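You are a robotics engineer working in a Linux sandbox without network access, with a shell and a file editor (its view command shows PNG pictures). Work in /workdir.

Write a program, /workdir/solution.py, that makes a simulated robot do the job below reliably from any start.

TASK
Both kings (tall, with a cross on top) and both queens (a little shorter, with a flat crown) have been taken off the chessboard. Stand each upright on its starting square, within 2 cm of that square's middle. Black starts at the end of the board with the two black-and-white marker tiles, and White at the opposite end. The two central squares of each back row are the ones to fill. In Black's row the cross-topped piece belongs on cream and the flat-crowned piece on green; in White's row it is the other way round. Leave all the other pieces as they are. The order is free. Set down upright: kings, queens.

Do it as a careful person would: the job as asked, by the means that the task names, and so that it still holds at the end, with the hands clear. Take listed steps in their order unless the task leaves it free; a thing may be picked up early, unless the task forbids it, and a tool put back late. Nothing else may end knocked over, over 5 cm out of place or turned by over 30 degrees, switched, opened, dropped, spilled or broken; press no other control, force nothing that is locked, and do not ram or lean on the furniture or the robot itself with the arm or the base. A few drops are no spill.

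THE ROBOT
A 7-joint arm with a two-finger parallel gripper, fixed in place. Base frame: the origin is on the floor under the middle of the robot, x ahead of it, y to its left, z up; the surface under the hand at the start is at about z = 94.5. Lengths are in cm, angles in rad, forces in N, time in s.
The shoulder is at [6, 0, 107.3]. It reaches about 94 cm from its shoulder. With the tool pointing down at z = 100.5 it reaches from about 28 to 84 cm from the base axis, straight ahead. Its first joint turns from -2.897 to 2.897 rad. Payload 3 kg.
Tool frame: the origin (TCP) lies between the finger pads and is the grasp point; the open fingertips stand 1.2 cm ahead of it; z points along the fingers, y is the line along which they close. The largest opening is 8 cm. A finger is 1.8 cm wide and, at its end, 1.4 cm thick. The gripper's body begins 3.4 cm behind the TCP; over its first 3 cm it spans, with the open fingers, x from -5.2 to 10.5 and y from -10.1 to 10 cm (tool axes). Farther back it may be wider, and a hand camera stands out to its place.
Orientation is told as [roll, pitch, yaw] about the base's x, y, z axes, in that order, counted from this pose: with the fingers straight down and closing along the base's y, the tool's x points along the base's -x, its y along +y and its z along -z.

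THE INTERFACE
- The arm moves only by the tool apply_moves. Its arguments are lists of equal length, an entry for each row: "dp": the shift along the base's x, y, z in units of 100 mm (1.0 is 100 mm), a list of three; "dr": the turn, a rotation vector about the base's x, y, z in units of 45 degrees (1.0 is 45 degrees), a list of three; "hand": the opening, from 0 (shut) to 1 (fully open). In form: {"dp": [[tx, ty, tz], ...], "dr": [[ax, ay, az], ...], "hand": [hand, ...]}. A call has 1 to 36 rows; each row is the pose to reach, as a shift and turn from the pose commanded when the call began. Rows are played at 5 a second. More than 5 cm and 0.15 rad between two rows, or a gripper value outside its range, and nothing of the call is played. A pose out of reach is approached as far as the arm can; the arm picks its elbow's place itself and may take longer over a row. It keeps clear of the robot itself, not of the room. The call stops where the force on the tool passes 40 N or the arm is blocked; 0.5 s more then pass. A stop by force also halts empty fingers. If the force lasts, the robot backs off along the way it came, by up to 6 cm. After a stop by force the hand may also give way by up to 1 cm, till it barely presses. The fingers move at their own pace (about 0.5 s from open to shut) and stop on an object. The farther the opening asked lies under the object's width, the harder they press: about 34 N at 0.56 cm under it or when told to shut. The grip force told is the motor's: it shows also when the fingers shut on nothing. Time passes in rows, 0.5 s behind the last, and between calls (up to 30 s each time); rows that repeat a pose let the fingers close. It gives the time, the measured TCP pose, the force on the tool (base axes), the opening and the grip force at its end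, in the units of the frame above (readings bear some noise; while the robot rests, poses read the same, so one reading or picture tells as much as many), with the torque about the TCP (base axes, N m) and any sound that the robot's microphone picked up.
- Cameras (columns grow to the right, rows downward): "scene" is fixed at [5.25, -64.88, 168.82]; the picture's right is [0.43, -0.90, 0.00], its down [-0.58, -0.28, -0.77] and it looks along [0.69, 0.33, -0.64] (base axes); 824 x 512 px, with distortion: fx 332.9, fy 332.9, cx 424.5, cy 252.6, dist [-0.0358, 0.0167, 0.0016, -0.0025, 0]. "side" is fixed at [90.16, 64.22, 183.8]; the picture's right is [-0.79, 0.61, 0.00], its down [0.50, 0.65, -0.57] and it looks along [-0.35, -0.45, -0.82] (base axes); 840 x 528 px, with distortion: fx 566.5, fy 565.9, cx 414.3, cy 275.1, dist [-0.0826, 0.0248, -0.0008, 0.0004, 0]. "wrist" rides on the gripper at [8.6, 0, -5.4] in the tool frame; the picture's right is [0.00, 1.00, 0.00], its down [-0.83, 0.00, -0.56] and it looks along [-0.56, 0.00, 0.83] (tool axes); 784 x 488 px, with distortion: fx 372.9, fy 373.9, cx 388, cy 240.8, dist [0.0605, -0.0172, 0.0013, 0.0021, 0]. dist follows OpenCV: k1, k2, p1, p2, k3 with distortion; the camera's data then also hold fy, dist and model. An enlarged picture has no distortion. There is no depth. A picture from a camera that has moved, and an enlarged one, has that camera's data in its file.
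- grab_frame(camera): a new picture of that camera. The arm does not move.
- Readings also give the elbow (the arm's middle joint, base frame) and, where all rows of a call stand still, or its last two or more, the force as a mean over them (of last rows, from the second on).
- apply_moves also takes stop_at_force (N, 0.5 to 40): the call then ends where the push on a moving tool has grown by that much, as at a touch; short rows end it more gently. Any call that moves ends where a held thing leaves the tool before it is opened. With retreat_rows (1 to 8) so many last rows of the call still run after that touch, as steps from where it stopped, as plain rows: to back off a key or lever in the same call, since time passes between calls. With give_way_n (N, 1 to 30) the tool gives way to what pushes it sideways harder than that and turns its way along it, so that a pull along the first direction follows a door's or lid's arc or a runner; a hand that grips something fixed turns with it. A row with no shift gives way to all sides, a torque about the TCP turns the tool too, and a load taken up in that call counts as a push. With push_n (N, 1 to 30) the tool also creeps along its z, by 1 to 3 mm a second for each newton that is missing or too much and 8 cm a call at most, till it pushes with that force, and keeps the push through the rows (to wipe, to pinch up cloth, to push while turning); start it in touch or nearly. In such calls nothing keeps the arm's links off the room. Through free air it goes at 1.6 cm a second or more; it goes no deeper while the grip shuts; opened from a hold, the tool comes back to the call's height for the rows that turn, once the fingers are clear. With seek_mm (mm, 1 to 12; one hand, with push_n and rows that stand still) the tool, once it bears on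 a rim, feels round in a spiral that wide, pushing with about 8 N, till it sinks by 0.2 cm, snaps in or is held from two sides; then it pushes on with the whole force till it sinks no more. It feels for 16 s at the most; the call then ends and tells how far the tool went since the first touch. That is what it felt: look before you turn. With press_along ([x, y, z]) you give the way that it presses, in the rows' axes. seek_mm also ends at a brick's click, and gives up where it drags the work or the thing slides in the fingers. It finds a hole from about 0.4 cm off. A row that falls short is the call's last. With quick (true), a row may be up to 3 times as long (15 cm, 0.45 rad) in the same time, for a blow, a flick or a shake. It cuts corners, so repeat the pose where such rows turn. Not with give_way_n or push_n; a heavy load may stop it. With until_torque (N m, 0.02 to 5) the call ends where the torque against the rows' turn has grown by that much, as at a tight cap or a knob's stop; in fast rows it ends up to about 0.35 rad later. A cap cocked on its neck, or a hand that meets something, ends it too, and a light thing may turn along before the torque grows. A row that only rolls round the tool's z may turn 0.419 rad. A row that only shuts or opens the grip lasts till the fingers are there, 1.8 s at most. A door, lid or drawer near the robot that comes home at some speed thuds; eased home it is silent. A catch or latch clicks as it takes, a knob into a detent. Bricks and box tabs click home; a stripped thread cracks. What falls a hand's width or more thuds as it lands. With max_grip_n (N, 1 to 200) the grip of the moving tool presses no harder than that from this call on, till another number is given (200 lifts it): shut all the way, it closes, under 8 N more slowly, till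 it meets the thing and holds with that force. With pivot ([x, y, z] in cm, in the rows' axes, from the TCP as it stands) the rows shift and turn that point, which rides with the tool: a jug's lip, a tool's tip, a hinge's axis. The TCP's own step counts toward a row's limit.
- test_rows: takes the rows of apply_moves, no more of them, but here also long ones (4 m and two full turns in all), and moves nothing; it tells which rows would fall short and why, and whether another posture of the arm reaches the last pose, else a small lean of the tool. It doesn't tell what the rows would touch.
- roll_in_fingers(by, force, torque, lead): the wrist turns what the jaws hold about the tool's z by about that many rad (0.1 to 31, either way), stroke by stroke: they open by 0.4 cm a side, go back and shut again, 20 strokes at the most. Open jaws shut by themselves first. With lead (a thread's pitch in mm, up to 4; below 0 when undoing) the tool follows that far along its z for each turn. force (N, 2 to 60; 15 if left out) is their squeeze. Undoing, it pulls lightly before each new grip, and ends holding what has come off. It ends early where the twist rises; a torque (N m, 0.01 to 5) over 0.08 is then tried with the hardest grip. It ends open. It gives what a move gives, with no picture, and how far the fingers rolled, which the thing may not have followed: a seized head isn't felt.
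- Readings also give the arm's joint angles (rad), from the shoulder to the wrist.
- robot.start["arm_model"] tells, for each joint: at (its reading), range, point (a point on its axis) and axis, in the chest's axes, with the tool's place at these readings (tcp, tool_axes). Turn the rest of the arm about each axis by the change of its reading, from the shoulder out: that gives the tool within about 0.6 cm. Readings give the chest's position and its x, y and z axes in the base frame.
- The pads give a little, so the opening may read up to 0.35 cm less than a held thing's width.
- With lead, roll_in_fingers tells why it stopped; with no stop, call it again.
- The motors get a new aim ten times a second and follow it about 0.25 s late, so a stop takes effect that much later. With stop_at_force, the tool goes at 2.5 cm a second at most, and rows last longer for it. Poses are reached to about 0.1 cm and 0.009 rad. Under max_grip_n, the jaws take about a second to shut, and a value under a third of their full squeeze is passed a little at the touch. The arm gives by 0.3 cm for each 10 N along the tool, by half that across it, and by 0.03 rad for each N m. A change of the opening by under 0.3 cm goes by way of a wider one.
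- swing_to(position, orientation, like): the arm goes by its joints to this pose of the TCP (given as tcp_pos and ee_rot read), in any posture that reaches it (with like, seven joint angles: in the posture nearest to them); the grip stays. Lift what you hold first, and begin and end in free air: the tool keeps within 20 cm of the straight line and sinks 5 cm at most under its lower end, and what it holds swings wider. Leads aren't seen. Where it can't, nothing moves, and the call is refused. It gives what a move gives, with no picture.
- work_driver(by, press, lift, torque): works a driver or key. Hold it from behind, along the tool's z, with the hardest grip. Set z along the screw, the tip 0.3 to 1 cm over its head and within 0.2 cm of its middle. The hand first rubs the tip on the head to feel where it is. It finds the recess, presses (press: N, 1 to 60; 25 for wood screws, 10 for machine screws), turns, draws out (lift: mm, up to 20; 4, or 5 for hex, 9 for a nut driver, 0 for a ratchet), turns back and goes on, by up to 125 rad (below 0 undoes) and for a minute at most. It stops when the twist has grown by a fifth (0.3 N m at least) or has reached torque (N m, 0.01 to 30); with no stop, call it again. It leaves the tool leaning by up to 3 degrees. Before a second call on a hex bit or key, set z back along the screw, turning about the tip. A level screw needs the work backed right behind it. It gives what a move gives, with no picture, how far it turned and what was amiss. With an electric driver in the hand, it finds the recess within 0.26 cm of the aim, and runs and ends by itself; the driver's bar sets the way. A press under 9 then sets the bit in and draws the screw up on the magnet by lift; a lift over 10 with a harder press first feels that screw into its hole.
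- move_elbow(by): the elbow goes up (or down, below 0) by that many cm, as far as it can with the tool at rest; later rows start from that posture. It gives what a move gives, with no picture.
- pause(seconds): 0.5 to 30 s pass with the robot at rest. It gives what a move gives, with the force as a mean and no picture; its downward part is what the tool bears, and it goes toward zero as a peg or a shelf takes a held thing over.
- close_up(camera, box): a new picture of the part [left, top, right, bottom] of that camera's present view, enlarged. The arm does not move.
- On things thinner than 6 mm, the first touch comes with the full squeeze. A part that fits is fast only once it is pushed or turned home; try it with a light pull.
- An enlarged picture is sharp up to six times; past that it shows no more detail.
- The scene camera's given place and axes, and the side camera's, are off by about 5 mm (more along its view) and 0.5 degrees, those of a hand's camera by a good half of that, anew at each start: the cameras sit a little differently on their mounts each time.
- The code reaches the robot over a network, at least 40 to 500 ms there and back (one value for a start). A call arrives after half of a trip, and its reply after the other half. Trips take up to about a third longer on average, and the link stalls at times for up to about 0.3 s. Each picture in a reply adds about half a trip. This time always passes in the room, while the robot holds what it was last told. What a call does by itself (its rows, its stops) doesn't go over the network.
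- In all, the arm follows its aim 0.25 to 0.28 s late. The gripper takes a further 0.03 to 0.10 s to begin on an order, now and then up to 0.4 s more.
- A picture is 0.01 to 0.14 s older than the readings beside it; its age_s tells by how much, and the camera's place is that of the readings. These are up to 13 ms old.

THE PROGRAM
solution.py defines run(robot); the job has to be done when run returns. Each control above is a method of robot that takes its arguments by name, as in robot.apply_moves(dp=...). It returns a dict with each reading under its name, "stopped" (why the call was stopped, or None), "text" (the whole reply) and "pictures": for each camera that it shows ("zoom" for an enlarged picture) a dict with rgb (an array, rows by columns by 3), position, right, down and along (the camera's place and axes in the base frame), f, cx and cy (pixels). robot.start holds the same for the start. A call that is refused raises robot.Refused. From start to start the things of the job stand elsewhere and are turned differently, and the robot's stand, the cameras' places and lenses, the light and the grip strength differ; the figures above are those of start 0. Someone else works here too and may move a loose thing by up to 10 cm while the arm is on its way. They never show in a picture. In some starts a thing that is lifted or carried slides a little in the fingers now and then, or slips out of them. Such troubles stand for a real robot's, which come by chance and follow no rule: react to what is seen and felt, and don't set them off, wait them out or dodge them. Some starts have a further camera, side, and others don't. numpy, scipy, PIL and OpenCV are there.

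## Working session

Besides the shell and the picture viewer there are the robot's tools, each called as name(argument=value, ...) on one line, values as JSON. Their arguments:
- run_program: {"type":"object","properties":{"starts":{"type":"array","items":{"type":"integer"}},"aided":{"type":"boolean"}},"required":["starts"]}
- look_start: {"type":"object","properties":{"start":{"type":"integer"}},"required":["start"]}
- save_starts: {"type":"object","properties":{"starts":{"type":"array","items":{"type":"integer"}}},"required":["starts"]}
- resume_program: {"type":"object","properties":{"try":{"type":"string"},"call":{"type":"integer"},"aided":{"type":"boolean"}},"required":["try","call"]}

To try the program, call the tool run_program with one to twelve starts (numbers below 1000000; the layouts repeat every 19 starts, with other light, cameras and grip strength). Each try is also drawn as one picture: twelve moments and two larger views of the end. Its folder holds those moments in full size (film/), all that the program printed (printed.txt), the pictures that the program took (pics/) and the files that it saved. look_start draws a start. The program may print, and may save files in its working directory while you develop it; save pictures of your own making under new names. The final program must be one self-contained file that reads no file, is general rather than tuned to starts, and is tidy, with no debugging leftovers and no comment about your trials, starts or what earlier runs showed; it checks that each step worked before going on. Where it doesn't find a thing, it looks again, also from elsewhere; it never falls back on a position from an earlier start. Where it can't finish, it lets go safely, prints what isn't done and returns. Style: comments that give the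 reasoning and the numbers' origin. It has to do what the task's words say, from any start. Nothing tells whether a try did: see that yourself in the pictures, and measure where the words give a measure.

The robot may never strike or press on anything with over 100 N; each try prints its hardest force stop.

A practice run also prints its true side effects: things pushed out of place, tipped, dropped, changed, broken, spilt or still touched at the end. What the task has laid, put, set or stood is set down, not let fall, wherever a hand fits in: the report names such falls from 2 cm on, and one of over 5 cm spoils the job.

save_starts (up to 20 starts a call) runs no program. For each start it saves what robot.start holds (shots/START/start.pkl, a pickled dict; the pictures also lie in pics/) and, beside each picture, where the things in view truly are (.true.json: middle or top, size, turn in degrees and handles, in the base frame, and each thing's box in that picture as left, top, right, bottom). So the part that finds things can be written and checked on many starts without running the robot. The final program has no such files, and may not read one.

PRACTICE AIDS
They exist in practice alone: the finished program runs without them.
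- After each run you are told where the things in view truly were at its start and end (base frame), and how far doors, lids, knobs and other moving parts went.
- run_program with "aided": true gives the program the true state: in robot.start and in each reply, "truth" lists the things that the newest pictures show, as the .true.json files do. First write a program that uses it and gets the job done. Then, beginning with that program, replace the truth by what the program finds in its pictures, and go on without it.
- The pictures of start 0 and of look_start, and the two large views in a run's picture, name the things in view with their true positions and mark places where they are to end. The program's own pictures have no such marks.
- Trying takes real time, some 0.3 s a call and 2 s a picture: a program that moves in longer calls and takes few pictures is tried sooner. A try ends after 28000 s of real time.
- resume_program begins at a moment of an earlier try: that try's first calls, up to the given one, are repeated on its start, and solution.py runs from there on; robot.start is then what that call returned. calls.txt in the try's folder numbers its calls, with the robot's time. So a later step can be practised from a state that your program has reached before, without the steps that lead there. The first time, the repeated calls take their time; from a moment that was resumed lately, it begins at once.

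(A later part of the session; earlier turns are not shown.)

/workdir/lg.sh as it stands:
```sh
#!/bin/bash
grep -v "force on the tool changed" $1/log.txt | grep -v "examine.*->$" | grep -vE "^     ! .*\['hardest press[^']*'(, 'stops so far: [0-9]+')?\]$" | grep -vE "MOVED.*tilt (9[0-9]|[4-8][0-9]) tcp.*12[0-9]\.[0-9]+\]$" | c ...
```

run_program(starts=[14,16,17,18,15,5], aided=true)

```text
start 14: the program ran to its end; ended at 243 s after 118 calls; force stops 0; side effects: black queen tipped; black king tipped; picture: runs/028_start14/film.png
truly, at the start (base frame, cm): chess king middle [82.4, -1.1, 99.3], turned 97.0 degrees; square e8 top [55.0, 42.8, 98.1], turned 1.0 degrees; chess queen middle [91.3, 2.1, 98.8], turned -173.0 degrees; square d8 top [51.1, 42.7, 98.1], turned 1.0 degrees; chess king middle [65.9, -19.9, 99.3], turned 12.0 degrees; square e1 top [55.5, 15.3, 98.1], turned 1.0 degrees; chess queen middle [39.8, -12.8, 98.8], turned 90.0 degrees; square d1 top [51.6, 15.2, 98.1], turned 1.0 degrees; chess pawn middle [39.4, 38.5, 101.1], turned -16.0 degrees; chess rook middle [39.2, 42.5, 101.7], turned 90.0 degrees; chess pawn middle [39.7, 19.1, 101.1], turned -74.0 degrees; chess rook middle [39.8, 15.0, 101.7], turned -118.0 degrees; chess pawn middle [43.6, 38.6, 101.1], turned -156.0 degrees; chess knight middle [43.5, 42.4, 101.9], turned -50.0 degrees; chess pawn middle [43.8, 19.0, 101.1], turned -176.0 degrees; chess pawn middle [47.4, 31.0, 101.1], turned -27.0 degrees
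truly, at the end (base frame, cm): chess king middle [82.6, 4.7, 95.7], turned -127.0 degrees; square e8 top [55.0, 42.8, 98.1], turned 1.0 degrees; chess queen middle [89.3, 7.0, 95.9], turned -158.0 degrees; square d8 top [51.1, 42.7, 98.1], turned 1.0 degrees; chess king middle [55.5, 15.2, 102.9], turned -12.0 degrees; square e1 top [55.5, 15.3, 98.1], turned 1.0 degrees; chess queen middle [51.5, 15.2, 102.4], turned 70.0 degrees; square d1 top [51.6, 15.2, 98.1], turned 1.0 degrees; chess knight middle [43.5, 15.2, 101.9], turned 150.0 degrees; chess bishop middle [47.8, 15.2, 102.0], turned -179.0 degrees; chess rook middle [39.8, 15.0, 101.7], turned -118.0 degrees; chess pawn middle [43.8, 19.0, 101.1], turned -176.0 degrees; chess pawn middle [47.6, 19.1, 101.1], turned -2.0 degrees; chess pawn middle [39.7, 19.1, 101.1], turned -74.0 degrees; chess bishop middle [59.4, 15.4, 102.0], turned 81.0 degrees; chess pawn middle [59.5, 19.3, 101.1], turned -169.0 degrees
truly, parts that move: clock lever turns from -4 (shut) to 4 (open) degrees: -3.5 at the start, -3.5 to -3.5 on the way, -3.5 at the end; top drawer slides from 0 (shut) to 300 (open) mm: 0 at the start, 0 to 0 on the way, 0 at the end; clock start key slides from 0 (shut) to 2 (open) mm: -0 at the start, -0 to -0 on the way, -0 at the end
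Not done: the black king isn't on its square.
Not done: the black queen isn't on its square.

start 16: the program ran to its end; ended at 2048 s after 844 calls; force stops 0; side effects: white queen tipped; picture: runs/028_start16/film.png
truly, at the start (base frame, cm): chess king middle [67.9, -5.7, 99.3], turned -52.0 degrees; square e8 top [48.7, 42.8, 98.1], turned 1.0 degrees; chess queen middle [80.2, 2.0, 98.8], turned 89.0 degrees; square d8 top [44.8, 42.7, 98.1], turned 1.0 degrees; chess king middle [62.0, 0.0, 99.3], turned 0.0 degrees; square e1 top [49.2, 15.3, 98.1], turned 1.0 degrees; chess queen middle [44.9, -19.0, 98.8], turned -43.0 degrees; square d1 top [45.3, 15.2, 98.1], turned 1.0 degrees; chess knight middle [37.2, 15.2, 101.9], turned 150.0 degrees; chess bishop middle [41.5, 15.2, 102.0], turned -179.0 degrees; chess rook middle [33.5, 15.0, 101.7], turned -118.0 degrees; chess bishop middle [53.1, 15.4, 102.0], turned 81.0 degrees
truly, at the end (base frame, cm): chess king middle [48.7, 42.8, 102.9], turned 32.0 degrees; square e8 top [48.7, 42.8, 98.1], turned 1.0 degrees; chess queen middle [44.9, 42.6, 102.4], turned -141.0 degrees; square d8 top [44.8, 42.7, 98.1], turned 1.0 degrees; chess king middle [49.1, 15.2, 102.9], turned 54.0 degrees; square e1 top [49.2, 15.3, 98.1], turned 1.0 degrees; chess queen middle [61.0, -12.9, 98.8], turned -180.0 degrees; square d1 top [45.3, 15.2, 98.1], turned 1.0 degrees; chess knight middle [37.2, 15.2, 101.9], turned 150.0 degrees; chess bishop middle [41.5, 15.2, 102.0], turned -179.0 degrees; chess rook middle [33.5, 15.0, 101.7], turned -118.0 degrees; chess pawn middle [37.5, 19.0, 101.1], turned -176.0 degrees; chess pawn middle [41.3, 19.1, 101.1], turned -2.0 degrees; chess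 pawn middle [33.4, 19.1, 101.1], turned -74.0 degrees; chess bishop middle [53.1, 15.4, 102.0], turned 81.0 degrees; chess pawn middle [53.2, 19.3, 101.1], turned -169.0 degrees
truly, parts that move: clock start key slides from 0 (shut) to 2 (open) mm: -0 at the start, -0 to -0 on the way, -0 at the end; clock lever turns from -4 (shut) to 4 (open) degrees: -3.5 at the start, -3.5 to -3.5 on the way, -3.5 at the end; clock reset key slides from 0 (shut) to 2 (open) mm: -0 at the start, -0 to -0 on the way, -0 at the end; top drawer slides from 0 (shut) to 300 (open) mm: 0 at the start, 0 to 0 on the way, 0 at the end; pendant start key slides from 0 (shut) to 1 (open) mm: -0 at the start, -0 to -0 on the way, -0 at the end; emergency stop button slides from 0 (shut) to 6 (open) mm: 0 at the start, 0 to 0 on the way, 0 at the end
Setback: the white queen isn't where it was seen.
Setback: the white queen isn't where it was seen.
Setback: the white queen isn't where it was seen.
Setback: the white queen isn't where it was seen.
Setback: the white queen isn't where it was seen.
Setback: a move was refused (it found no way there; nothing moved).
Not done: the white queen wasn't found.

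start 17: the program ran to its end; ended at 387 s after 184 calls; force stops 0; side effects: black queen tipped; picture: runs/028_start17/film.png
truly, at the start (base frame, cm): chess king middle [89.4, -10.1, 99.3], turned -89.0 degrees; square e8 top [58.6, 42.8, 98.1], turned 1.0 degrees; chess queen middle [83.5, -20.6, 98.8], turned -45.0 degrees; square d8 top [54.7, 42.7, 98.1], turned 1.0 degrees; chess king middle [56.0, -12.6, 99.3], turned 179.0 degrees; square e1 top [59.1, 15.3, 98.1], turned 1.0 degrees; chess queen middle [49.8, 3.9, 98.8], turned -74.0 degrees; square d1 top [55.2, 15.2, 98.1], turned 1.0 degrees; chess knight middle [47.1, 15.2, 101.9], turned 150.0 degrees; chess bishop middle [51.4, 15.2, 102.0], turned -179.0 degrees; chess rook middle [43.4, 15.0, 101.7], turned -118.0 degrees; chess pawn middle [47.4, 19.0, 101.1], turned -176.0 degrees; chess pawn middle [51.2, 19.1, 101.1], turned -2.0 degrees; chess pawn middle [43.3, 19.1, 101.1], turned -74.0 degrees; chess bishop middle [63.0, 15.4, 102.0], turned 81.0 degrees; chess pawn middle [55.1, 27.1, 101.1], turned -26.0 degrees
truly, at the end (base frame, cm): chess king middle [58.6, 42.7, 102.9], turned 2.0 degrees; square e8 top [58.6, 42.8, 98.1], turned 1.0 degrees; chess queen middle [81.7, -25.6, 95.9], turned -18.0 degrees; square d8 top [54.7, 42.7, 98.1], turned 1.0 degrees; chess king middle [59.1, 15.3, 102.9], turned 149.0 degrees; square e1 top [59.1, 15.3, 98.1], turned 1.0 degrees; chess queen middle [55.1, 15.1, 102.4], turned 86.0 degrees; square d1 top [55.2, 15.2, 98.1], turned 1.0 degrees; chess knight middle [47.1, 15.2, 101.9], turned 150.0 degrees; chess rook middle [43.4, 15.0, 101.7], turned -118.0 degrees; chess bishop middle [51.4, 15.2, 102.0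], turned -179.0 degrees; chess pawn middle [47.4, 19.0, 101.1], turned -176.0 degrees; chess pawn middle [43.3, 19.1, 101.1], turned -74.0 degrees; chess pawn middle [51.2, 19.1, 101.1], turned -2.0 degrees; chess bishop middle [63.0, 15.4, 102.0], turned 81.0 degrees; chess pawn middle [63.1, 19.3, 101.1], turned -169.0 degrees
truly, parts that move: clock start key slides from 0 (shut) to 2 (open) mm: -0 at the start, -0 to -0 on the way, -0 at the end; clock reset key slides from 0 (shut) to 2 (open) mm: -0 at the start, -0 to -0 on the way, -0 at the end; clock lever turns from -4 (shut) to 4 (open) degrees: -3.5 at the start, -3.5 to -3.5 on the way, -3.5 at the end; top drawer slides from 0 (shut) to 300 (open) mm: 0 at the start, 0 to 0 on the way, 0 at the end; emergency stop button slides from 0 (shut) to 6 (open) mm: 0 at the start, 0 to 0 on the way, 0 at the end
Not done: the black queen isn't on its square.

start 18: the program ran to its end; ended at 515 s after 239 calls; force stops 0; side effects: none; picture: runs/028_start18/film.png
truly, at the start (base frame, cm): chess king middle [89.8, 10.9, 99.3], turned 0.0 degrees; square e8 top [64.8, 56.6, 98.1], turned 1.0 degrees; chess queen middle [95.6, 4.8, 98.8], turned -145.0 degrees; square d8 top [60.9, 56.5, 98.1], turned 1.0 degrees; chess king middle [69.8, -4.7, 99.3], turned 81.0 degrees; square e1 top [65.3, 29.1, 98.1], turned 1.0 degrees; chess queen middle [40.6, 9.8, 98.8], turned 160.0 degrees; square d1 top [61.3, 29.0, 98.1], turned 1.0 degrees; chess rook middle [49.6, 28.8, 101.7], turned -118.0 degrees; chess pawn middle [49.5, 32.9, 101.1], turned -74.0 degrees; chess knight middle [53.2, 29.0, 101.9], turned 150.0 degrees; chess pawn middle [53.6, 32.8, 101.1], turned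 -176.0 degrees; chess pawn middle [57.4, 32.9, 101.1], turned -2.0 degrees; chess bishop middle [57.5, 29.0, 102.0], turned -179.0 degrees; chess pawn middle [57.2, 44.8, 101.1], turned -27.0 degrees; chess pawn middle [49.2, 52.3, 101.1], turned -16.0 degrees
truly, at the end (base frame, cm): chess king middle [64.7, 56.4, 102.9], turned -80.0 degrees; square e8 top [64.8, 56.6, 98.1], turned 1.0 degrees; chess queen middle [60.9, 56.4, 102.4], turned -82.0 degrees; square d8 top [60.9, 56.5, 98.1], turned 1.0 degrees; chess king middle [65.3, 29.0, 102.9], turned 52.0 degrees; square e1 top [65.3, 29.1, 98.1], turned 1.0 degrees; chess queen middle [61.2, 29.0, 102.4], turned -89.0 degrees; square d1 top [61.3, 29.0, 98.1], turned 1.0 degrees; chess pawn middle [57.2, 44.8, 101.1], turned -27.0 degrees; chess knight middle [53.3, 56.2, 101.9], turned -50.0 degrees; chess pawn middle [61.0, 48.7, 101.1], turned -158.0 degrees; chess pawn middle [53.3, 52.4, 101.1], turned -156.0 degrees; chess bishop middle [57.0, 56.5, 102.0], turned -37.0 degrees; chess pawn middle [49.2, 52.3, 101.1], turned -16.0 degrees; chess rook middle [49.0, 56.3, 101.7], turned 90.0 degrees; chess pawn middle [61.2, 40.9, 101.1], turned -26.0 degrees
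truly, parts that move: clock lever turns from -4 (shut) to 4 (open) degrees: -3.5 at the start, -3.5 to -3.5 on the way, -3.5 at the end; clock start key slides from 0 (shut) to 2 (open) mm: -0 at the start, -0 to -0 on the way, -0 at the end; clock reset key slides from 0 (shut) to 2 (open) mm: -0 at the start, -0 to -0 on the way, -0 at the end; top drawer slides from 0 (shut) to 300 (open) mm: 0 at the start, 0 to 0 on the way, 0 at the end; middle drawer slides from 0 (shut) to 300 (open) mm: 0 at the start, 0 to 0 on the way, 0 at the end

start 15: the program ran to its end; ended at 459 s after 222 calls; force stops 0; side effects: none; picture: runs/028_start15/film.png
truly, at the start (base frame, cm): chess king middle [71.4, 28.6, 99.3], turned -76.0 degrees; square e8 top [57.2, -47.0, 98.1], turned 136.0 degrees; chess queen middle [72.9, 1.3, 98.8], turned -42.0 degrees; square d8 top [60.0, -49.7, 98.1], turned 136.0 degrees; chess king middle [76.2, 6.2, 99.3], turned -1.0 degrees; square e1 top [76.3, -27.2, 98.1], turned 136.0 degrees; chess queen middle [91.9, -21.2, 98.8], turned 135.0 degrees; square d1 top [79.1, -30.0, 98.1], turned 136.0 degrees; clock lever middle [45.3, 21.3, 100.5], turned to -3.5 degrees (shut -4.0, open 4.0); clock start key middle [49.6, 24.0, 97.9], slid to -0.0 (shut 0.0, open 0.2); clock reset key middle [48.0, 25.5, 97.9], slid to -0.0 (shut 0.0, open 0.2); chess clock middle [46.3, 22.3, 97.1], turned 135.0 degrees; wooden tray middle [32.0, 33.8, 97.0], turned 135.0 degrees
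truly, at the end (base frame, cm): chess king middle [57.3, -47.1, 102.9], turned 54.0 degrees; square e8 top [57.2, -47.0, 98.1], turned 136.0 degrees; chess queen middle [60.0, -49.7, 102.4], turned -121.0 degrees; square d8 top [60.0, -49.7, 98.1], turned 136.0 degrees; chess king middle [76.3, -27.4, 102.9], turned 62.0 degrees; square e1 top [76.3, -27.2, 98.1], turned 136.0 degrees; chess queen middle [79.3, -30.0, 102.4], turned 87.0 degrees; square d1 top [79.1, -30.0, 98.1], turned 136.0 degrees; chess knight middle [51.4, -41.4, 101.9], turned 100.0 degrees; chess rook middle [48.8, -38.9, 101.7], turned -174.0 degrees; chess bishop middle [54.4, -44.1, 102.0], turned -105.0 degrees; chess pawn middle [54.2, -38.8, 101.1], turned 154.0 degrees; chess pawn middle [51.5, -35.9, 101.1], turned 101.0 degrees; chess pawn middle [57.1, -41.5, 101.1], turned 77.0 degrees; chess pawn middle [60.1, -44.2, 101.1], turned 48.0 degrees; chess bishop middle [62.8, -52.5, 102.0], turned 98.0 degrees
truly, parts that move: clock lever turns from -4 (shut) to 4 (open) degrees: -3.5 at the start, -3.5 to -3.5 on the way, -3.5 at the end; clock start key slides from 0 (shut) to 2 (open) mm: -0 at the start, -0 to -0 on the way, -0 at the end; clock reset key slides from 0 (shut) to 2 (open) mm: -0 at the start, -0 to -0 on the way, -0 at the end; submit key slides from 0 (shut) to 1 (open) mm: -0 at the start, -0 to -0 on the way, -0 at the end; new game key slides from 0 (shut) to 1 (open) mm: -0 at the start, -0 to -0 on the way, -0 at the end; console power button slides from 0 (shut) to 2 (open) mm: -0 at the start, -0 to -0 on the way, -0 at the end; emergency stop button slides from 0 (shut) to 6 (open) mm: 0 at the start, 0 to 0 on the way, 0 at the end

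start 5: the program ran to its end; ended at 584 s after 284 calls; force stops 0; side effects: black king tipped; picture: runs/028_start5/film.png
truly, at the start (base frame, cm): chess king middle [57.1, -63.8, 99.3], turned 147.0 degrees; square e8 top [81.5, -14.0, 98.1], turned -44.0 degrees; chess queen middle [68.7, -54.3, 98.8], turned 59.0 degrees; square d8 top [78.7, -11.3, 98.1], turned -44.0 degrees; chess king middle [24.2, -36.9, 99.3], turned -65.0 degrees; square e1 top [62.4, -33.7, 98.1], turned -44.0 degrees; chess queen middle [29.8, -28.9, 98.8], turned -137.0 degrees; square d1 top [59.6, -31.0, 98.1], turned -44.0 degrees; chess rook middle [51.2, -22.9, 101.7], turned -163.0 degrees; chess pawn middle [53.9, -19.9, 101.1], turned -119.0 degrees; chess knight middle [53.8, -25.3, 101.9], turned 105.0 degrees; chess pawn middle [56.8, -22.8, 101.1], turned 139.0 degrees; chess bishop middle [56.9, -28.3, 102.0], turned 136.0 degrees; chess pawn middle [59.6, -25.5, 101.1], turned -47.0 degrees; chess pawn middle [67.8, -16.9, 101.1], turned -72.0 degrees; chess pawn middle [67.9, -22.6, 101.1], turned -71.0 degrees
truly, at the end (base frame, cm): chess king middle [52.4, -66.7, 95.7], turned 119.0 degrees; square e8 top [81.5, -14.0, 98.1], turned -44.0 degrees; chess queen middle [78.7, -11.3, 102.4], turned 85.0 degrees; square d8 top [78.7, -11.3, 98.1], turned -44.0 degrees; chess king middle [62.4, -33.7, 102.9], turned -92.0 degrees; square e1 top [62.4, -33.7, 98.1], turned -44.0 degrees; chess queen middle [59.6, -31.0, 102.4], turned 168.0 degrees; square d1 top [59.6, -31.0, 98.1], turned -44.0 degrees; chess knight middle [73.1, -6.0, 101.9], turned -95.0 degrees; chess pawn middle [70.5, -8.8, 101.1], turned 159.0 degrees; chess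 rook middle [70.2, -2.9, 101.7], turned 45.0 degrees; chess pawn middle [67.5, -5.9, 101.1], turned -61.0 degrees; chess bishop middle [75.9, -8.5, 102.0], turned -82.0 degrees; chess pawn middle [67.8, -16.9, 101.1], turned -72.0 degrees; chess pawn middle [73.3, -16.8, 101.1], turned 157.0 degrees; chess pawn middle [67.9, -22.6, 101.1], turned -71.0 degrees
truly, parts that move: clock lever turns from -4 (shut) to 4 (open) degrees: -3.5 at the start, -3.5 to -3.5 on the way, -3.5 at the end; top drawer slides from 0 (shut) to 300 (open) mm: 0 at the start, 0 to 0 on the way, 0 at the end; pendant start key slides from 0 (shut) to 1 (open) mm: -0 at the start, -0 to -0 on the way, -0 at the end; emergency stop button slides from 0 (shut) to 6 (open) mm: 0 at the start, 0 to 0 on the way, 0 at the end; clock start key slides from 0 (shut) to 2 (open) mm: -0 at the start, -0 to -0 on the way, -0 at the end
Setback: a swing ended early (the held thing left the tool; the commanded pose is now the measured one).
Not done: the black king isn't on its square.
```

```bash
cd /workdir && for s in 14 17 5 18 15; do echo == $s; ./lg.sh runs/028_start$s 170 | grep -E "TOPPLED|PLAN|PRINT|lying|LOST|!" | grep -v "MOVED"; done; echo == 16; ./lg.sh runs/028_start16 170 | grep -vE "release|put |taken" | head -70
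```

```text
== 14
TOPPLED 1 queen [91.3, 2.1, 94.5] [-0.4, 0.9, 0.0] [89.3, 7.0, 95.9] 94
TOPPLED 0 king [82.4, -1.1, 94.5] [0.3, 1.0, 0.0] [82.6, 4.7, 95.7] 95
  examine s21 [82.4, -0.1, 96.1] lying 0.65 -> black king [82.4, -0.2, 96.1] lying [0.1, 1.0, -0.1] s=0.77 [true king d=[-0.0, 0.0, -0.0] tilt 95]
  examine s23 [91.0, 3.5, 96.1] lying 0.64 -> black queen [90.8, 3.0, 96.1] lying [-0.3, 0.9, -0.1] s=0.81 [true queen d=[-0.1, -0.1, 0.1] tilt 94]
PLAN white queen 36.3 -> [51.6, 15.2, 98.1] 48.1 [6.8, 0.0] [1.6, 1.5] 3.7s #72 t=158.4
  confirm s29 x1 black king [82.4, -0.2, 96.1] lying [0.0, 1.0, -0.1] s=0.80 [true king d=[-0.0, 0.0, -0.0] tilt 95]
  confirm s30 x1 black queen [90.8, 3.0, 96.1] lying [-0.3, 0.9, -0.1] s=0.81 [true queen d=[-0.1, -0.0, 0.1] tilt 94]
PLAN white king 63.2 -> [55.5, 15.3, 98.1] 51.8 [6.7, 0.0] [1.6, 1.5] 1.1s #94 t=202.8
  confirm s34 x1 black king [82.4, -0.1, 96.1] lying [0.0, 1.0, -0.1] s=0.80 [true king d=[-0.0, -0.0, -0.0] tilt 95]
  confirm s35 x1 black queen [90.8, 2.9, 96.1] lying [-0.3, 0.9, -0.1] s=0.83 [true queen d=[-0.1, 0.0, 0.1] tilt 94]
PLAN none #113 t=237.8
PRINT Not done: the black king isn't on its square.
PRINT Not done: the black queen isn't on its square.
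== 17
TOPPLED 3 queen [49.8, 3.9, 94.5] [-0.6, -0.8, 0.0] [47.7, -1.0, 95.9] 94
TOPPLED 1 queen [83.5, -20.6, 94.5] [-0.4, -0.9, 0.0] [81.7, -25.6, 95.9] 94
  examine s23 [83.3, -21.6, 96.0] lying 0.78 -> black queen [83.2, -21.6, 96.0] lying [-0.3, -0.9, -0.1] s=0.85 [true queen d=[-0.2, 0.0, 0.3] tilt 94]
  examine s25 [49.6, 2.8, 96.0] lying 0.71 -> white queen [49.4, 2.9, 96.0] lying [-0.4, -0.9, -0.1] s=0.93 [true queen d=[-0.1, 0.0, 0.2] tilt 94]
PLAN white queen 43.5 -> [74.0, -1.7, 94.4] 68.0 [6.7, -50.0] [0.2, 0.3] 7.6s #76 t=164.2
  confirm s31 x1 black queen [83.2, -21.5, 96.0] lying [-0.3, -0.9, -0.1] s=0.93 [true queen d=[-0.2, 0.0, 0.3] tilt 94]
PLAN white queen 68.3 -> [55.2, 15.2, 98.0] 51.5 [6.8, 0.0] [1.6, 1.5] 2.3s #105 t=229.4
  confirm s38 x1 black queen [83.3, -21.6, 96.0] lying [-0.3, -0.9, -0.1] s=0.91 [true queen d=[-0.3, 0.1, 0.3] tilt 94]
PLAN white king 51.8 -> [59.1, 15.3, 98.0] 55.3 [6.7, 0.0] [1.6, 1.5] 1.3s #126 t=269.6
  confirm s43 x1 black queen [83.3, -21.6, 96.0] lying [-0.3, -0.9, -0.1] s=0.91 [true queen d=[-0.2, 0.0, 0.3] tilt 94]
PLAN black king 84.0 HOP [77.5, -8.7, 94.4] 72.0 [6.7, -20.0] [1.4, 1.4] 1.8s #147 t=309.4
  confirm s46 x1 black queen [83.3, -21.6, 96.0] lying [-0.3, -0.9, -0.1] s=0.92 [true queen d=[-0.2, 0.0, 0.3] tilt 94]
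PLAN black king 71.8 -> [58.6, 42.7, 98.0] 67.8 [6.7, 0.0] [1.6, 0.3] 1.1s #160 t=338.7
  confirm s50 x1 black queen [83.3, -21.6, 96.0] lying [-0.3, -0.9, -0.1] s=0.91 [true queen d=[-0.3, 0.0, 0.2] tilt 94]
PLAN none #178 t=378.7
PRINT Not done: the black queen isn't on its square.
== 5
TOPPLED 1 queen [68.7, -54.3, 94.5] [-0.8, -0.5, 0.0] [63.5, -55.0, 95.9] 94
TOPPLED 0 king [57.1, -63.8, 94.5] [-0.8, -0.6, 0.0] [52.4, -66.7, 95.7] 95
  examine s24 [56.5, -64.5, 96.2] lying 0.79 -> black king [56.5, -64.2, 96.2] lying [-0.9, -0.5, -0.1] s=0.78 [true king d=[0.0, 0.0, -0.1] tilt 95]
  examine s58 [67.9, -54.2, 96.2] lying 0.78 -> black queen [67.7, -53.9, 96.2] lying [-1.0, -0.2, -0.1] s=0.89 [true queen d=[-0.0, -0.0, 0.1] tilt 94]
PLAN white queen 37.5 -> [59.6, -31.0, 98.2] 62.0 [6.8, 0.0] [1.6, 1.5] 3.2s #153 t=297.9
  confirm s64 x1 black king [56.6, -64.3, 96.2] lying [-0.9, -0.5, -0.1] s=0.84 [true king d=[-0.0, 0.0, -0.1] tilt 95]
  confirm s65 x1 black queen [67.6, -53.9, 96.2] lying [-1.0, -0.3, -0.1] s=0.90 [true queen d=[0.1, -0.0, 0.1] tilt 94]
PLAN white king 41.2 -> [62.5, -33.8, 98.2] 65.8 [6.7, 0.0] [1.6, 1.4] 0.9s #177 t=342.6
  confirm s69 x1 black king [56.5, -64.2, 96.2] lying [-0.9, -0.5, -0.1] s=0.85 [true king d=[0.1, -0.1, -0.1] tilt 95]
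  confirm s70 x1 black queen [67.5, -53.8, 96.2] lying [-1.0, -0.2, -0.1] s=0.90 [true queen d=[0.1, -0.1, 0.1] tilt 94]
PLAN black queen 81.7 -> [34.7, -38.5, 94.6] 48.0 [6.7, 70.0] [1.0, 0.8] 3.8s #197 t=381.4
     ! 204 swing_to 401.8 [45.41, -52.53, 121.27] w 0.0 ['heard: thud', 'stopped: the held thing left the tool; the commanded pose is now the measured one']
PRINT Setback: a swing ended early (the held thing left the tool; the commanded pose is now the measured one).
  confirm s72 x3 LOST black queen [45.4, -52.5, 94.6]  s=0.74 [true queen d=[14.4, 0.9, -3.0] tilt 94]
  confirm s75 x1 black king [56.5, -64.2, 96.2] lying [-0.9, -0.5, -0.1] s=0.85 [true king d=[0.0, -0.0, -0.1] tilt 95]
  examine s79 [55.9, -53.4, 96.2] lying 0.70 -> black queen [55.9, -53.3, 96.2] lying [0.9, 0.4, -0.1] s=0.87 [true queen d=[-0.1, 0.0, 0.1] tilt 94]
PLAN black queen 73.0 HOP [18.5, -33.7, 96.2] 36.0 [5.2, 115.0] [1.0, 1.0] 3.1s #223 t=443.7
  confirm s82 x1 black king [56.5, -64.3, 96.2] lying [-0.9, -0.5, -0.1] s=0.86 [true king d=[0.0, 0.0, -0.1] tilt 95]
  confirm s83 x1 black queen [18.3, -33.7, 96.2] lying [0.9, 0.4, -0.1] s=0.93 [true queen d=[-0.1, 0.0, 0.1] tilt 94]
PLAN black queen 35.9 -> [39.5, -39.8, 94.6] 52.0 [6.7, -50.0] [0.8, 0.3] 4.3s #239 t=494.3
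  confirm s86 x1 black king [56.5, -64.2, 96.2] lying [-0.9, -0.5, -0.1] s=0.85 [true king d=[0.0, -0.0, -0.1] tilt 95]
PLAN black queen 52.0 -> [78.7, -11.3, 98.2] 73.6 [6.8, 0.0] [1.6, 1.4] 1.2s #260 t=540.8
  confirm s91 x1 black king [56.4, -64.4, 96.2] lying [-0.9, -0.5, -0.1] s=0.86 [true king d=[0.2, 0.1, -0.1] tilt 95]
PLAN none #278 t=578.2
PRINT Not done: the black king isn't on its square.
== 18
TOPPLED 0 king [89.8, 10.9, 94.5] [-0.9, 0.5, 0.0] [85.3, 14.5, 95.7] 95
TOPPLED 3 queen [40.6, 9.8, 94.5] [-0.5, -0.9, 0.0] [38.8, 4.8, 95.9] 94
  examine s21 [40.1, 8.7, 96.1] lying 0.70 -> white queen [40.2, 8.8, 96.1] lying [-0.3, -0.9, -0.1] s=0.93 [true queen d=[0.0, 0.1, 0.2] tilt 94]
  examine s23 [88.9, 11.3, 96.1] lying 0.60 -> black king [89.0, 11.5, 96.1] lying [-0.8, 0.6, -0.1] s=0.77 [true king d=[0.1, 0.0, 0.0] tilt 95]
PLAN white queen 35.3 HOP [43.3, 1.2, 96.1] 37.3 [5.2, 115.0] [1.1, 1.1] 5.7s #71 t=156.6
  confirm s28 x1 white queen [43.3, 1.0, 96.1] lying [-0.3, -0.9, -0.1] s=0.92 [true queen d=[-0.0, 0.1, 0.1] tilt 93]
  confirm s29 x1 black king [89.0, 11.6, 96.1] lying [-0.8, 0.6, -0.1] s=0.69 [true king d=[0.2, 0.0, 0.0] tilt 95]
PLAN white queen 37.4 -> [54.0, -0.1, 94.5] 48.0 [6.7, 70.0] [1.0, 0.8] 6.1s #91 t=201.8
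  confirm s35 x1 black king [89.0, 11.5, 96.1] lying [-0.8, 0.6, -0.1] s=0.68 [true king d=[0.1, 0.0, 0.0] tilt 95]
PLAN white queen 48.0 -> [61.3, 29.0, 98.1] 62.5 [6.8, 0.0] [1.6, 1.5] 2.2s #121 t=265.4
  confirm s41 x1 black king [89.0, 11.6, 96.1] lying [-0.8, 0.6, -0.1] s=0.69 [true king d=[0.2, 0.0, 0.0] tilt 95]
PLAN white king 64.1 -> [65.3, 29.0, 98.1] 66.0 [6.7, 0.0] [1.6, 1.5] 1.3s #142 t=308.2
  confirm s46 x1 black king [89.0, 11.6, 96.1] lying [-0.8, 0.6, -0.1] s=0.66 [true king d=[0.2, -0.0, 0.0] tilt 95]
PLAN black king 83.8 -> [65.9, 2.6, 94.5] 60.0 [6.7, 75.0] [1.1, 0.7] 2.4s #163 t=348.2
PLAN black king 59.8 -> [64.8, 56.5, 98.1] 81.5 [6.7, -20.0] [1.4, -0.6] 1.2s #183 t=394.2
PLAN black queen 89.8 HOP [77.9, 3.8, 94.5] 72.0 [6.8, 35.0] [1.2, 1.2] 1.1s #200 t=430.7
PLAN black queen 72.0 -> [60.9, 56.4, 98.1] 78.7 [6.8, 20.0] [1.4, 0.1] 0.8s #215 t=469.0
PLAN none #231 t=505.6
== 15
TOPPLED 1 queen [72.9, 1.3, 94.5] [0.6, -0.8, 0.0] [76.0, -3.0, 95.9] 94
TOPPLED 0 king [71.4, 28.6, 94.5] [-0.3, -1.0, 0.0] [69.1, 23.6, 95.7] 95
  examine s22 [73.7, 0.4, 96.1] lying 0.68 -> black queen [73.6, 0.4, 96.1] lying [0.6, -0.8, -0.1] s=0.79 [true queen d=[-0.1, 0.1, 0.2] tilt 94]
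  examine s28 [71.8, 28.2, 96.1] lying 0.62 -> black king [71.3, 27.8, 96.1] lying [-0.4, -0.9, -0.1] s=0.73 [true king d=[-0.1, 0.1, 0.0] tilt 95]
PLAN black king 71.0 -> [75.8, 17.8, 94.5] 72.0 [6.7, 70.0] [1.0, 0.1] 6.5s #85 t=181.0
  confirm s34 x1 black queen [73.6, 0.4, 96.1] lying [0.6, -0.8, -0.1] s=0.82 [true queen d=[-0.1, 0.1, 0.2] tilt 94]
PLAN black king 71.9 -> [57.3, -47.1, 98.1] 69.6 [6.7, 0.0] [1.6, 0.6] 2.2s #113 t=239.9
  confirm s41 x1 black queen [73.6, 0.4, 96.1] lying [0.6, -0.8, -0.1] s=0.81 [true queen d=[-0.1, 0.1, 0.2] tilt 94]
PLAN black queen 67.6 -> [61.6, -6.5, 94.5] 56.0 [5.2, 85.0] [1.2, -6.2] 1.6s #136 t=286.1
PLAN black queen 56.1 -> [60.1, -49.8, 98.1] 73.5 [6.8, 0.0] [1.6, 1.1] 2.1s #160 t=337.2
PLAN white queen 88.7 -> [79.2, -30.0, 98.1] 79.1 [6.8, 30.0] [1.1, -0.2] 1.5s #182 t=380.1
PLAN white king 70.7 -> [76.3, -27.3, 98.1] 75.5 [6.7, 10.0] [1.5, 0.7] 0.8s #199 t=418.8
PLAN none #214 t=452.4
== 16
   MOVED 4 apply_moves 8.8 chess queen [44.9, -19.0, 98.8] -> [40.7, -16.5, 95.9] tilt 93 tcp [47.68, -21.3, 103.13] [42.67, -17.09, 103.14]
TOPPLED 3 queen [44.9, -19.0, 94.5] [-0.8, 0.6, 0.0] [40.7, -16.5, 95.9] 94
   MOVED 10 apply_moves 25.6 chess king [62.0, 0.0, 99.3] -> [67.4, -2.4, 96.0] tilt 91 tcp [58.43, 0.1, 102.99] [64.96, -0.17, 103.19]
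TOPPLED 2 king [62.0, 0.0, 94.5] [1.0, -0.0, 0.0] [67.2, -2.6, 95.7] 95
survey #15 t=37.4
board [47.0, 29.0, 98.1] 1.0 36 #47 t=99.8
  examine s15 [79.9, 1.8, 94.5]  0.77 -> black queen [80.2, 2.0, 94.5]  s=0.90 [true queen d=[-0.0, -0.0, -0.0] tilt 0]
  examine s17 [67.6, -5.4, 94.5]  0.72 -> black king [67.9, -5.7, 94.5]  s=0.80 [true king d=[0.0, 0.0, -0.1] tilt 0]
  examine s21 [36.7, -14.2, 96.1] lying 0.70 -> white queen [36.6, -14.2, 96.1] lying [0.9, -0.5, -0.1] s=0.66 [true queen d=[0.4, -0.2, 0.1] tilt 94]
  examine s23 [62.7, -0.9, 96.1] lying 0.57 -> white king [62.7, -1.1, 96.1] lying [0.9, -0.3, -0.1] s=0.89 [true king d=[-0.1, 0.0, -0.0] tilt 95]
PLAN white queen 33.7 -> [48.5, -11.3, 94.5] 44.0 [6.7, 70.0] [1.0, 0.8] 6.1s #73 t=183.8
PRINT Setback: the white queen isn't where it was seen.
  confirm s26 x1 black queen [80.2, 2.0, 94.5]  s=0.87 [true queen d=[-0.0, 0.0, -0.0] tilt 0]
  confirm s27 x1 black king [67.9, -5.7, 94.5]  s=0.84 [true king d=[0.0, -0.0, -0.1] tilt 0]
  confirm s28 x1 white queen [36.6, -14.2, 96.1] lying [0.9, -0.5, -0.1] s=0.68 [true queen d=[0.4, -0.2, 0.1] tilt 94]
  confirm s29 x1 white king [62.7, -1.2, 96.1] lying [0.9, -0.3, -0.1] s=0.90 [true king d=[-0.1, 0.0, -0.0] tilt 95]
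PLAN white queen 33.7 -> [48.5, -11.4, 94.5] 44.0 [6.7, 75.0] [0.8, 0.7] 4.2s #88 t=217.8
PRINT Setback: the white queen isn't where it was seen.
  confirm s31 x1 black queen [80.3, 2.0, 94.5]  s=0.86 [true queen d=[-0.1, 0.0, -0.0] tilt 0]
  confirm s32 x1 black king [67.9, -5.7, 94.5]  s=0.83 [true king d=[-0.0, -0.0, -0.1] tilt 0]
  confirm s33 x1 white queen [36.6, -14.2, 96.1] lying [0.9, -0.5, -0.1] s=0.68 [true queen d=[0.4, -0.2, 0.1] tilt 94]
  confirm s34 x1 white king [62.7, -1.2, 96.1] lying [0.9, -0.3, -0.1] s=0.89 [true king d=[-0.1, 0.0, -0.0] tilt 95]
PLAN white queen 33.7 -> [48.5, -11.4, 94.5] 44.0 [5.2, 70.0] [1.0, 0.7] 4.2s #103 t=252.9
PRINT Setback: the white queen isn't where it was seen.
  confirm s36 x1 black queen [80.2, 2.0, 94.5]  s=0.88 [true queen d=[-0.0, 0.0, -0.0] tilt 0]
  confirm s37 x1 black king [67.9, -5.7, 94.5]  s=0.83 [true king d=[0.0, 0.0, -0.1] tilt 0]
  confirm s38 x1 white queen [36.6, -14.2, 96.1] lying [0.9, -0.5, -0.1] s=0.68 [true queen d=[0.4, -0.2, 0.1] tilt 94]
  confirm s39 x1 white king [62.7, -1.1, 96.1] lying [0.9, -0.3, -0.1] s=0.91 [true king d=[-0.1, 0.0, -0.0] tilt 95]
PLAN white queen 33.7 -> [48.5, -11.4, 94.5] 44.0 [6.7, 85.0] [0.7, 0.6] 4.3s #118 t=286.8
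PRINT Setback: the white queen isn't where it was seen.
  confirm s41 x1 black queen [80.2, 2.0, 94.5]  s=0.87 [true queen d=[-0.0, 0.0, -0.0] tilt 0]
  confirm s42 x1 black king [67.9, -5.7, 94.5]  s=0.84 [true king d=[0.0, 0.0, -0.1] tilt 0]
  confirm s43 x1 white queen [36.6, -14.2, 96.1] lying [0.9, -0.5, -0.1] s=0.67 [true queen d=[0.4, -0.2, 0.1] tilt 94]
  confirm s44 x1 white king [62.7, -1.2, 96.1] lying [0.9, -0.3, -0.1] s=0.90 [true king d=[-0.1, 0.1, -0.0] tilt 95]
PLAN white queen 33.7 -> [48.5, -11.4, 94.5] 44.0 [6.7, 85.0] [0.4, 0.6] 4.8s #131 t=318.9
PRINT Setback: the white queen isn't where it was seen.
  confirm s46 x1 black queen [80.3, 2.0, 94.5]  s=0.86 [true queen d=[-0.1, -0.0, -0.0] tilt 0]
  confirm s47 x1 black king [67.9, -5.7, 94.5]  s=0.84 [true king d=[0.0, -0.0, -0.1] tilt 0]
  confirm s48 x1 white queen [36.6, -14.2, 96.1] lying [0.9, -0.5, -0.1] s=0.69 [true queen d=[0.4, -0.2, 0.1] tilt 94]
  confirm s49 x1 white king [62.7, -1.2, 96.1] lying [0.9, -0.3, -0.1] s=0.89 [true king d=[-0.1, 0.1, -0.0] tilt 95]
PLAN white queen 33.8 -> [60.5, -12.7, 94.5] 56.0 [6.7, -50.0] [0.8, 0.3] 4.0s #144 t=351.6
   MOVED 150 apply_moves 371.5 chess queen [40.7, -16.5, 95.8] -> [45.6, -19.4, 116.4] tilt 94 tcp [42.06, -17.31, 96.24] [46.94, -20.17, 116.87]
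   MOVED 151 swing_to 374.1 chess queen [45.6, -19.4, 116.4] -> [54.2, -17.5, 110.7] tilt 141 tcp [46.94, -20.17, 116.87] [54.86, -17.83, 112.13]
   MOVED 152 swing_to 376.6 chess queen [54.2, -17.5, 110.7] -> [55.1, -11.5, 115.3] tilt 172 tcp [54.86, -17.83, 112.13] [54.53, -11.38, 116.82]
   MOVED 154 apply_moves 378.5 chess queen [55.1, -11.5, 115.3] -> [54.5, -11.3, 115.2] tilt 172 tcp [54.53, -11.38, 116.82] [53.99, -11.17, 116.71]
   MOVED 155 apply_moves 385.9 chess queen [54.5, -11.3, 115.2] -> [60.5, -12.7, 100.3] tilt 172 tcp [53.99, -11.17, 116.71] [59.96, -12.59, 101.78]
   MOVED 156 apply_moves 391.3 chess queen [60.5, -12.7, 100.3] -> [60.5, -12.7, 98.9] tilt 172 tcp [59.96, -12.59, 101.78] [59.95, -12.62, 100.36]
   MOVED 157 apply_moves 393.0 chess queen [60.5, -12.7, 98.9] -> [61.0, -12.9, 98.8] tilt 180 tcp [59.95, -12.62, 100.36] [59.96, -12.62, 100.36]
  confirm s52 x1 black queen [80.2, 2.0, 94.5]  s=0.87 [true queen d=[-0.0, -0.0, -0.0] tilt 0]
  confirm s53 x1 black king [67.9, -5.7, 94.5]  s=0.85 [true king d=[0.0, -0.0, -0.1] tilt 0]
  confirm s54 x3 LOST white queen [60.5, -12.7, 94.5]  s=0.69 [true queen d=[0.5, -0.2, -0.0] tilt 180]
  confirm s57 x1 white king [62.7, -1.1, 96.1] lying [0.9, -0.3, -0.1] s=0.89 [true king d=[-0.1, 0.0, -0.0] tilt 95]
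survey #204 t=499.8
survey #270 t=652.0
PRINT Setback: a move was refused (it found no way there; nothing moved).
  confirm s115 x1 black queen [80.2, 2.0, 94.5]  s=0.86 [true queen d=[-0.0, 0.0, -0.0] tilt 0]
  confirm s116 x1 black king [67.9, -5.7, 94.5]  s=0.83 [true king d=[0.0, -0.0, -0.1] tilt 0]
  confirm s117 x1 white king [62.7, -1.1, 96.1] lying [0.9, -0.3, -0.1] s=0.89 [true king d=[-0.1, 0.0, -0.0] tilt 95]
survey #339 t=816.0
survey #394 t=952.3
PLAN black king 62.1 -> [48.7, 42.8, 98.1] 60.5 [6.7, 0.0] [1.2, 0.6] 1.9s #441 t=1065.4
  confirm s181 x1 black king [48.7, 42.9, 98.1]  s=0.89 [true king d=[-0.0, -0.1, -0.1] tilt 0]
  confirm s182 x1 black queen [80.3, 2.0, 94.5]  s=0.87 [true queen d=[-0.1, 0.0, -0.0] tilt 0]
  confirm s183 x1 white king [62.7, -1.2, 96.1] lying [0.9, -0.3, -0.1] s=0.91 [true king d=[-0.1, 0.0, -0.0] tilt 95]
survey #496 t=1206.1
survey #564 t=1356.6
PLAN white king 56.7 -> [50.0, -1.8, 94.5] 44.0 [6.7, 75.0] [0.9, -0.5] 2.8s #629 t=1504.6
   MOVED 635 apply_moves 1527.0 chess king [67.2, -2.6, 95.7] -> [69.7, -3.4, 116.3] tilt 95 tcp [69.02, -3.23, 96.23] [71.45, -4.02, 116.85]
   MOVED 636 swing_to 1530.0 chess king [69.7, -3.4, 116.3] -> [64.5, -2.7, 121.4] tilt 104 tcp [71.45, -4.02, 116.85] [64.21, -4.68, 121.61]
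  confirm s259 x1 black queen [80.2, 2.0, 94.5]  s=0.85 [true queen d=[-0.0, 0.0, -0.0] tilt 0]
```

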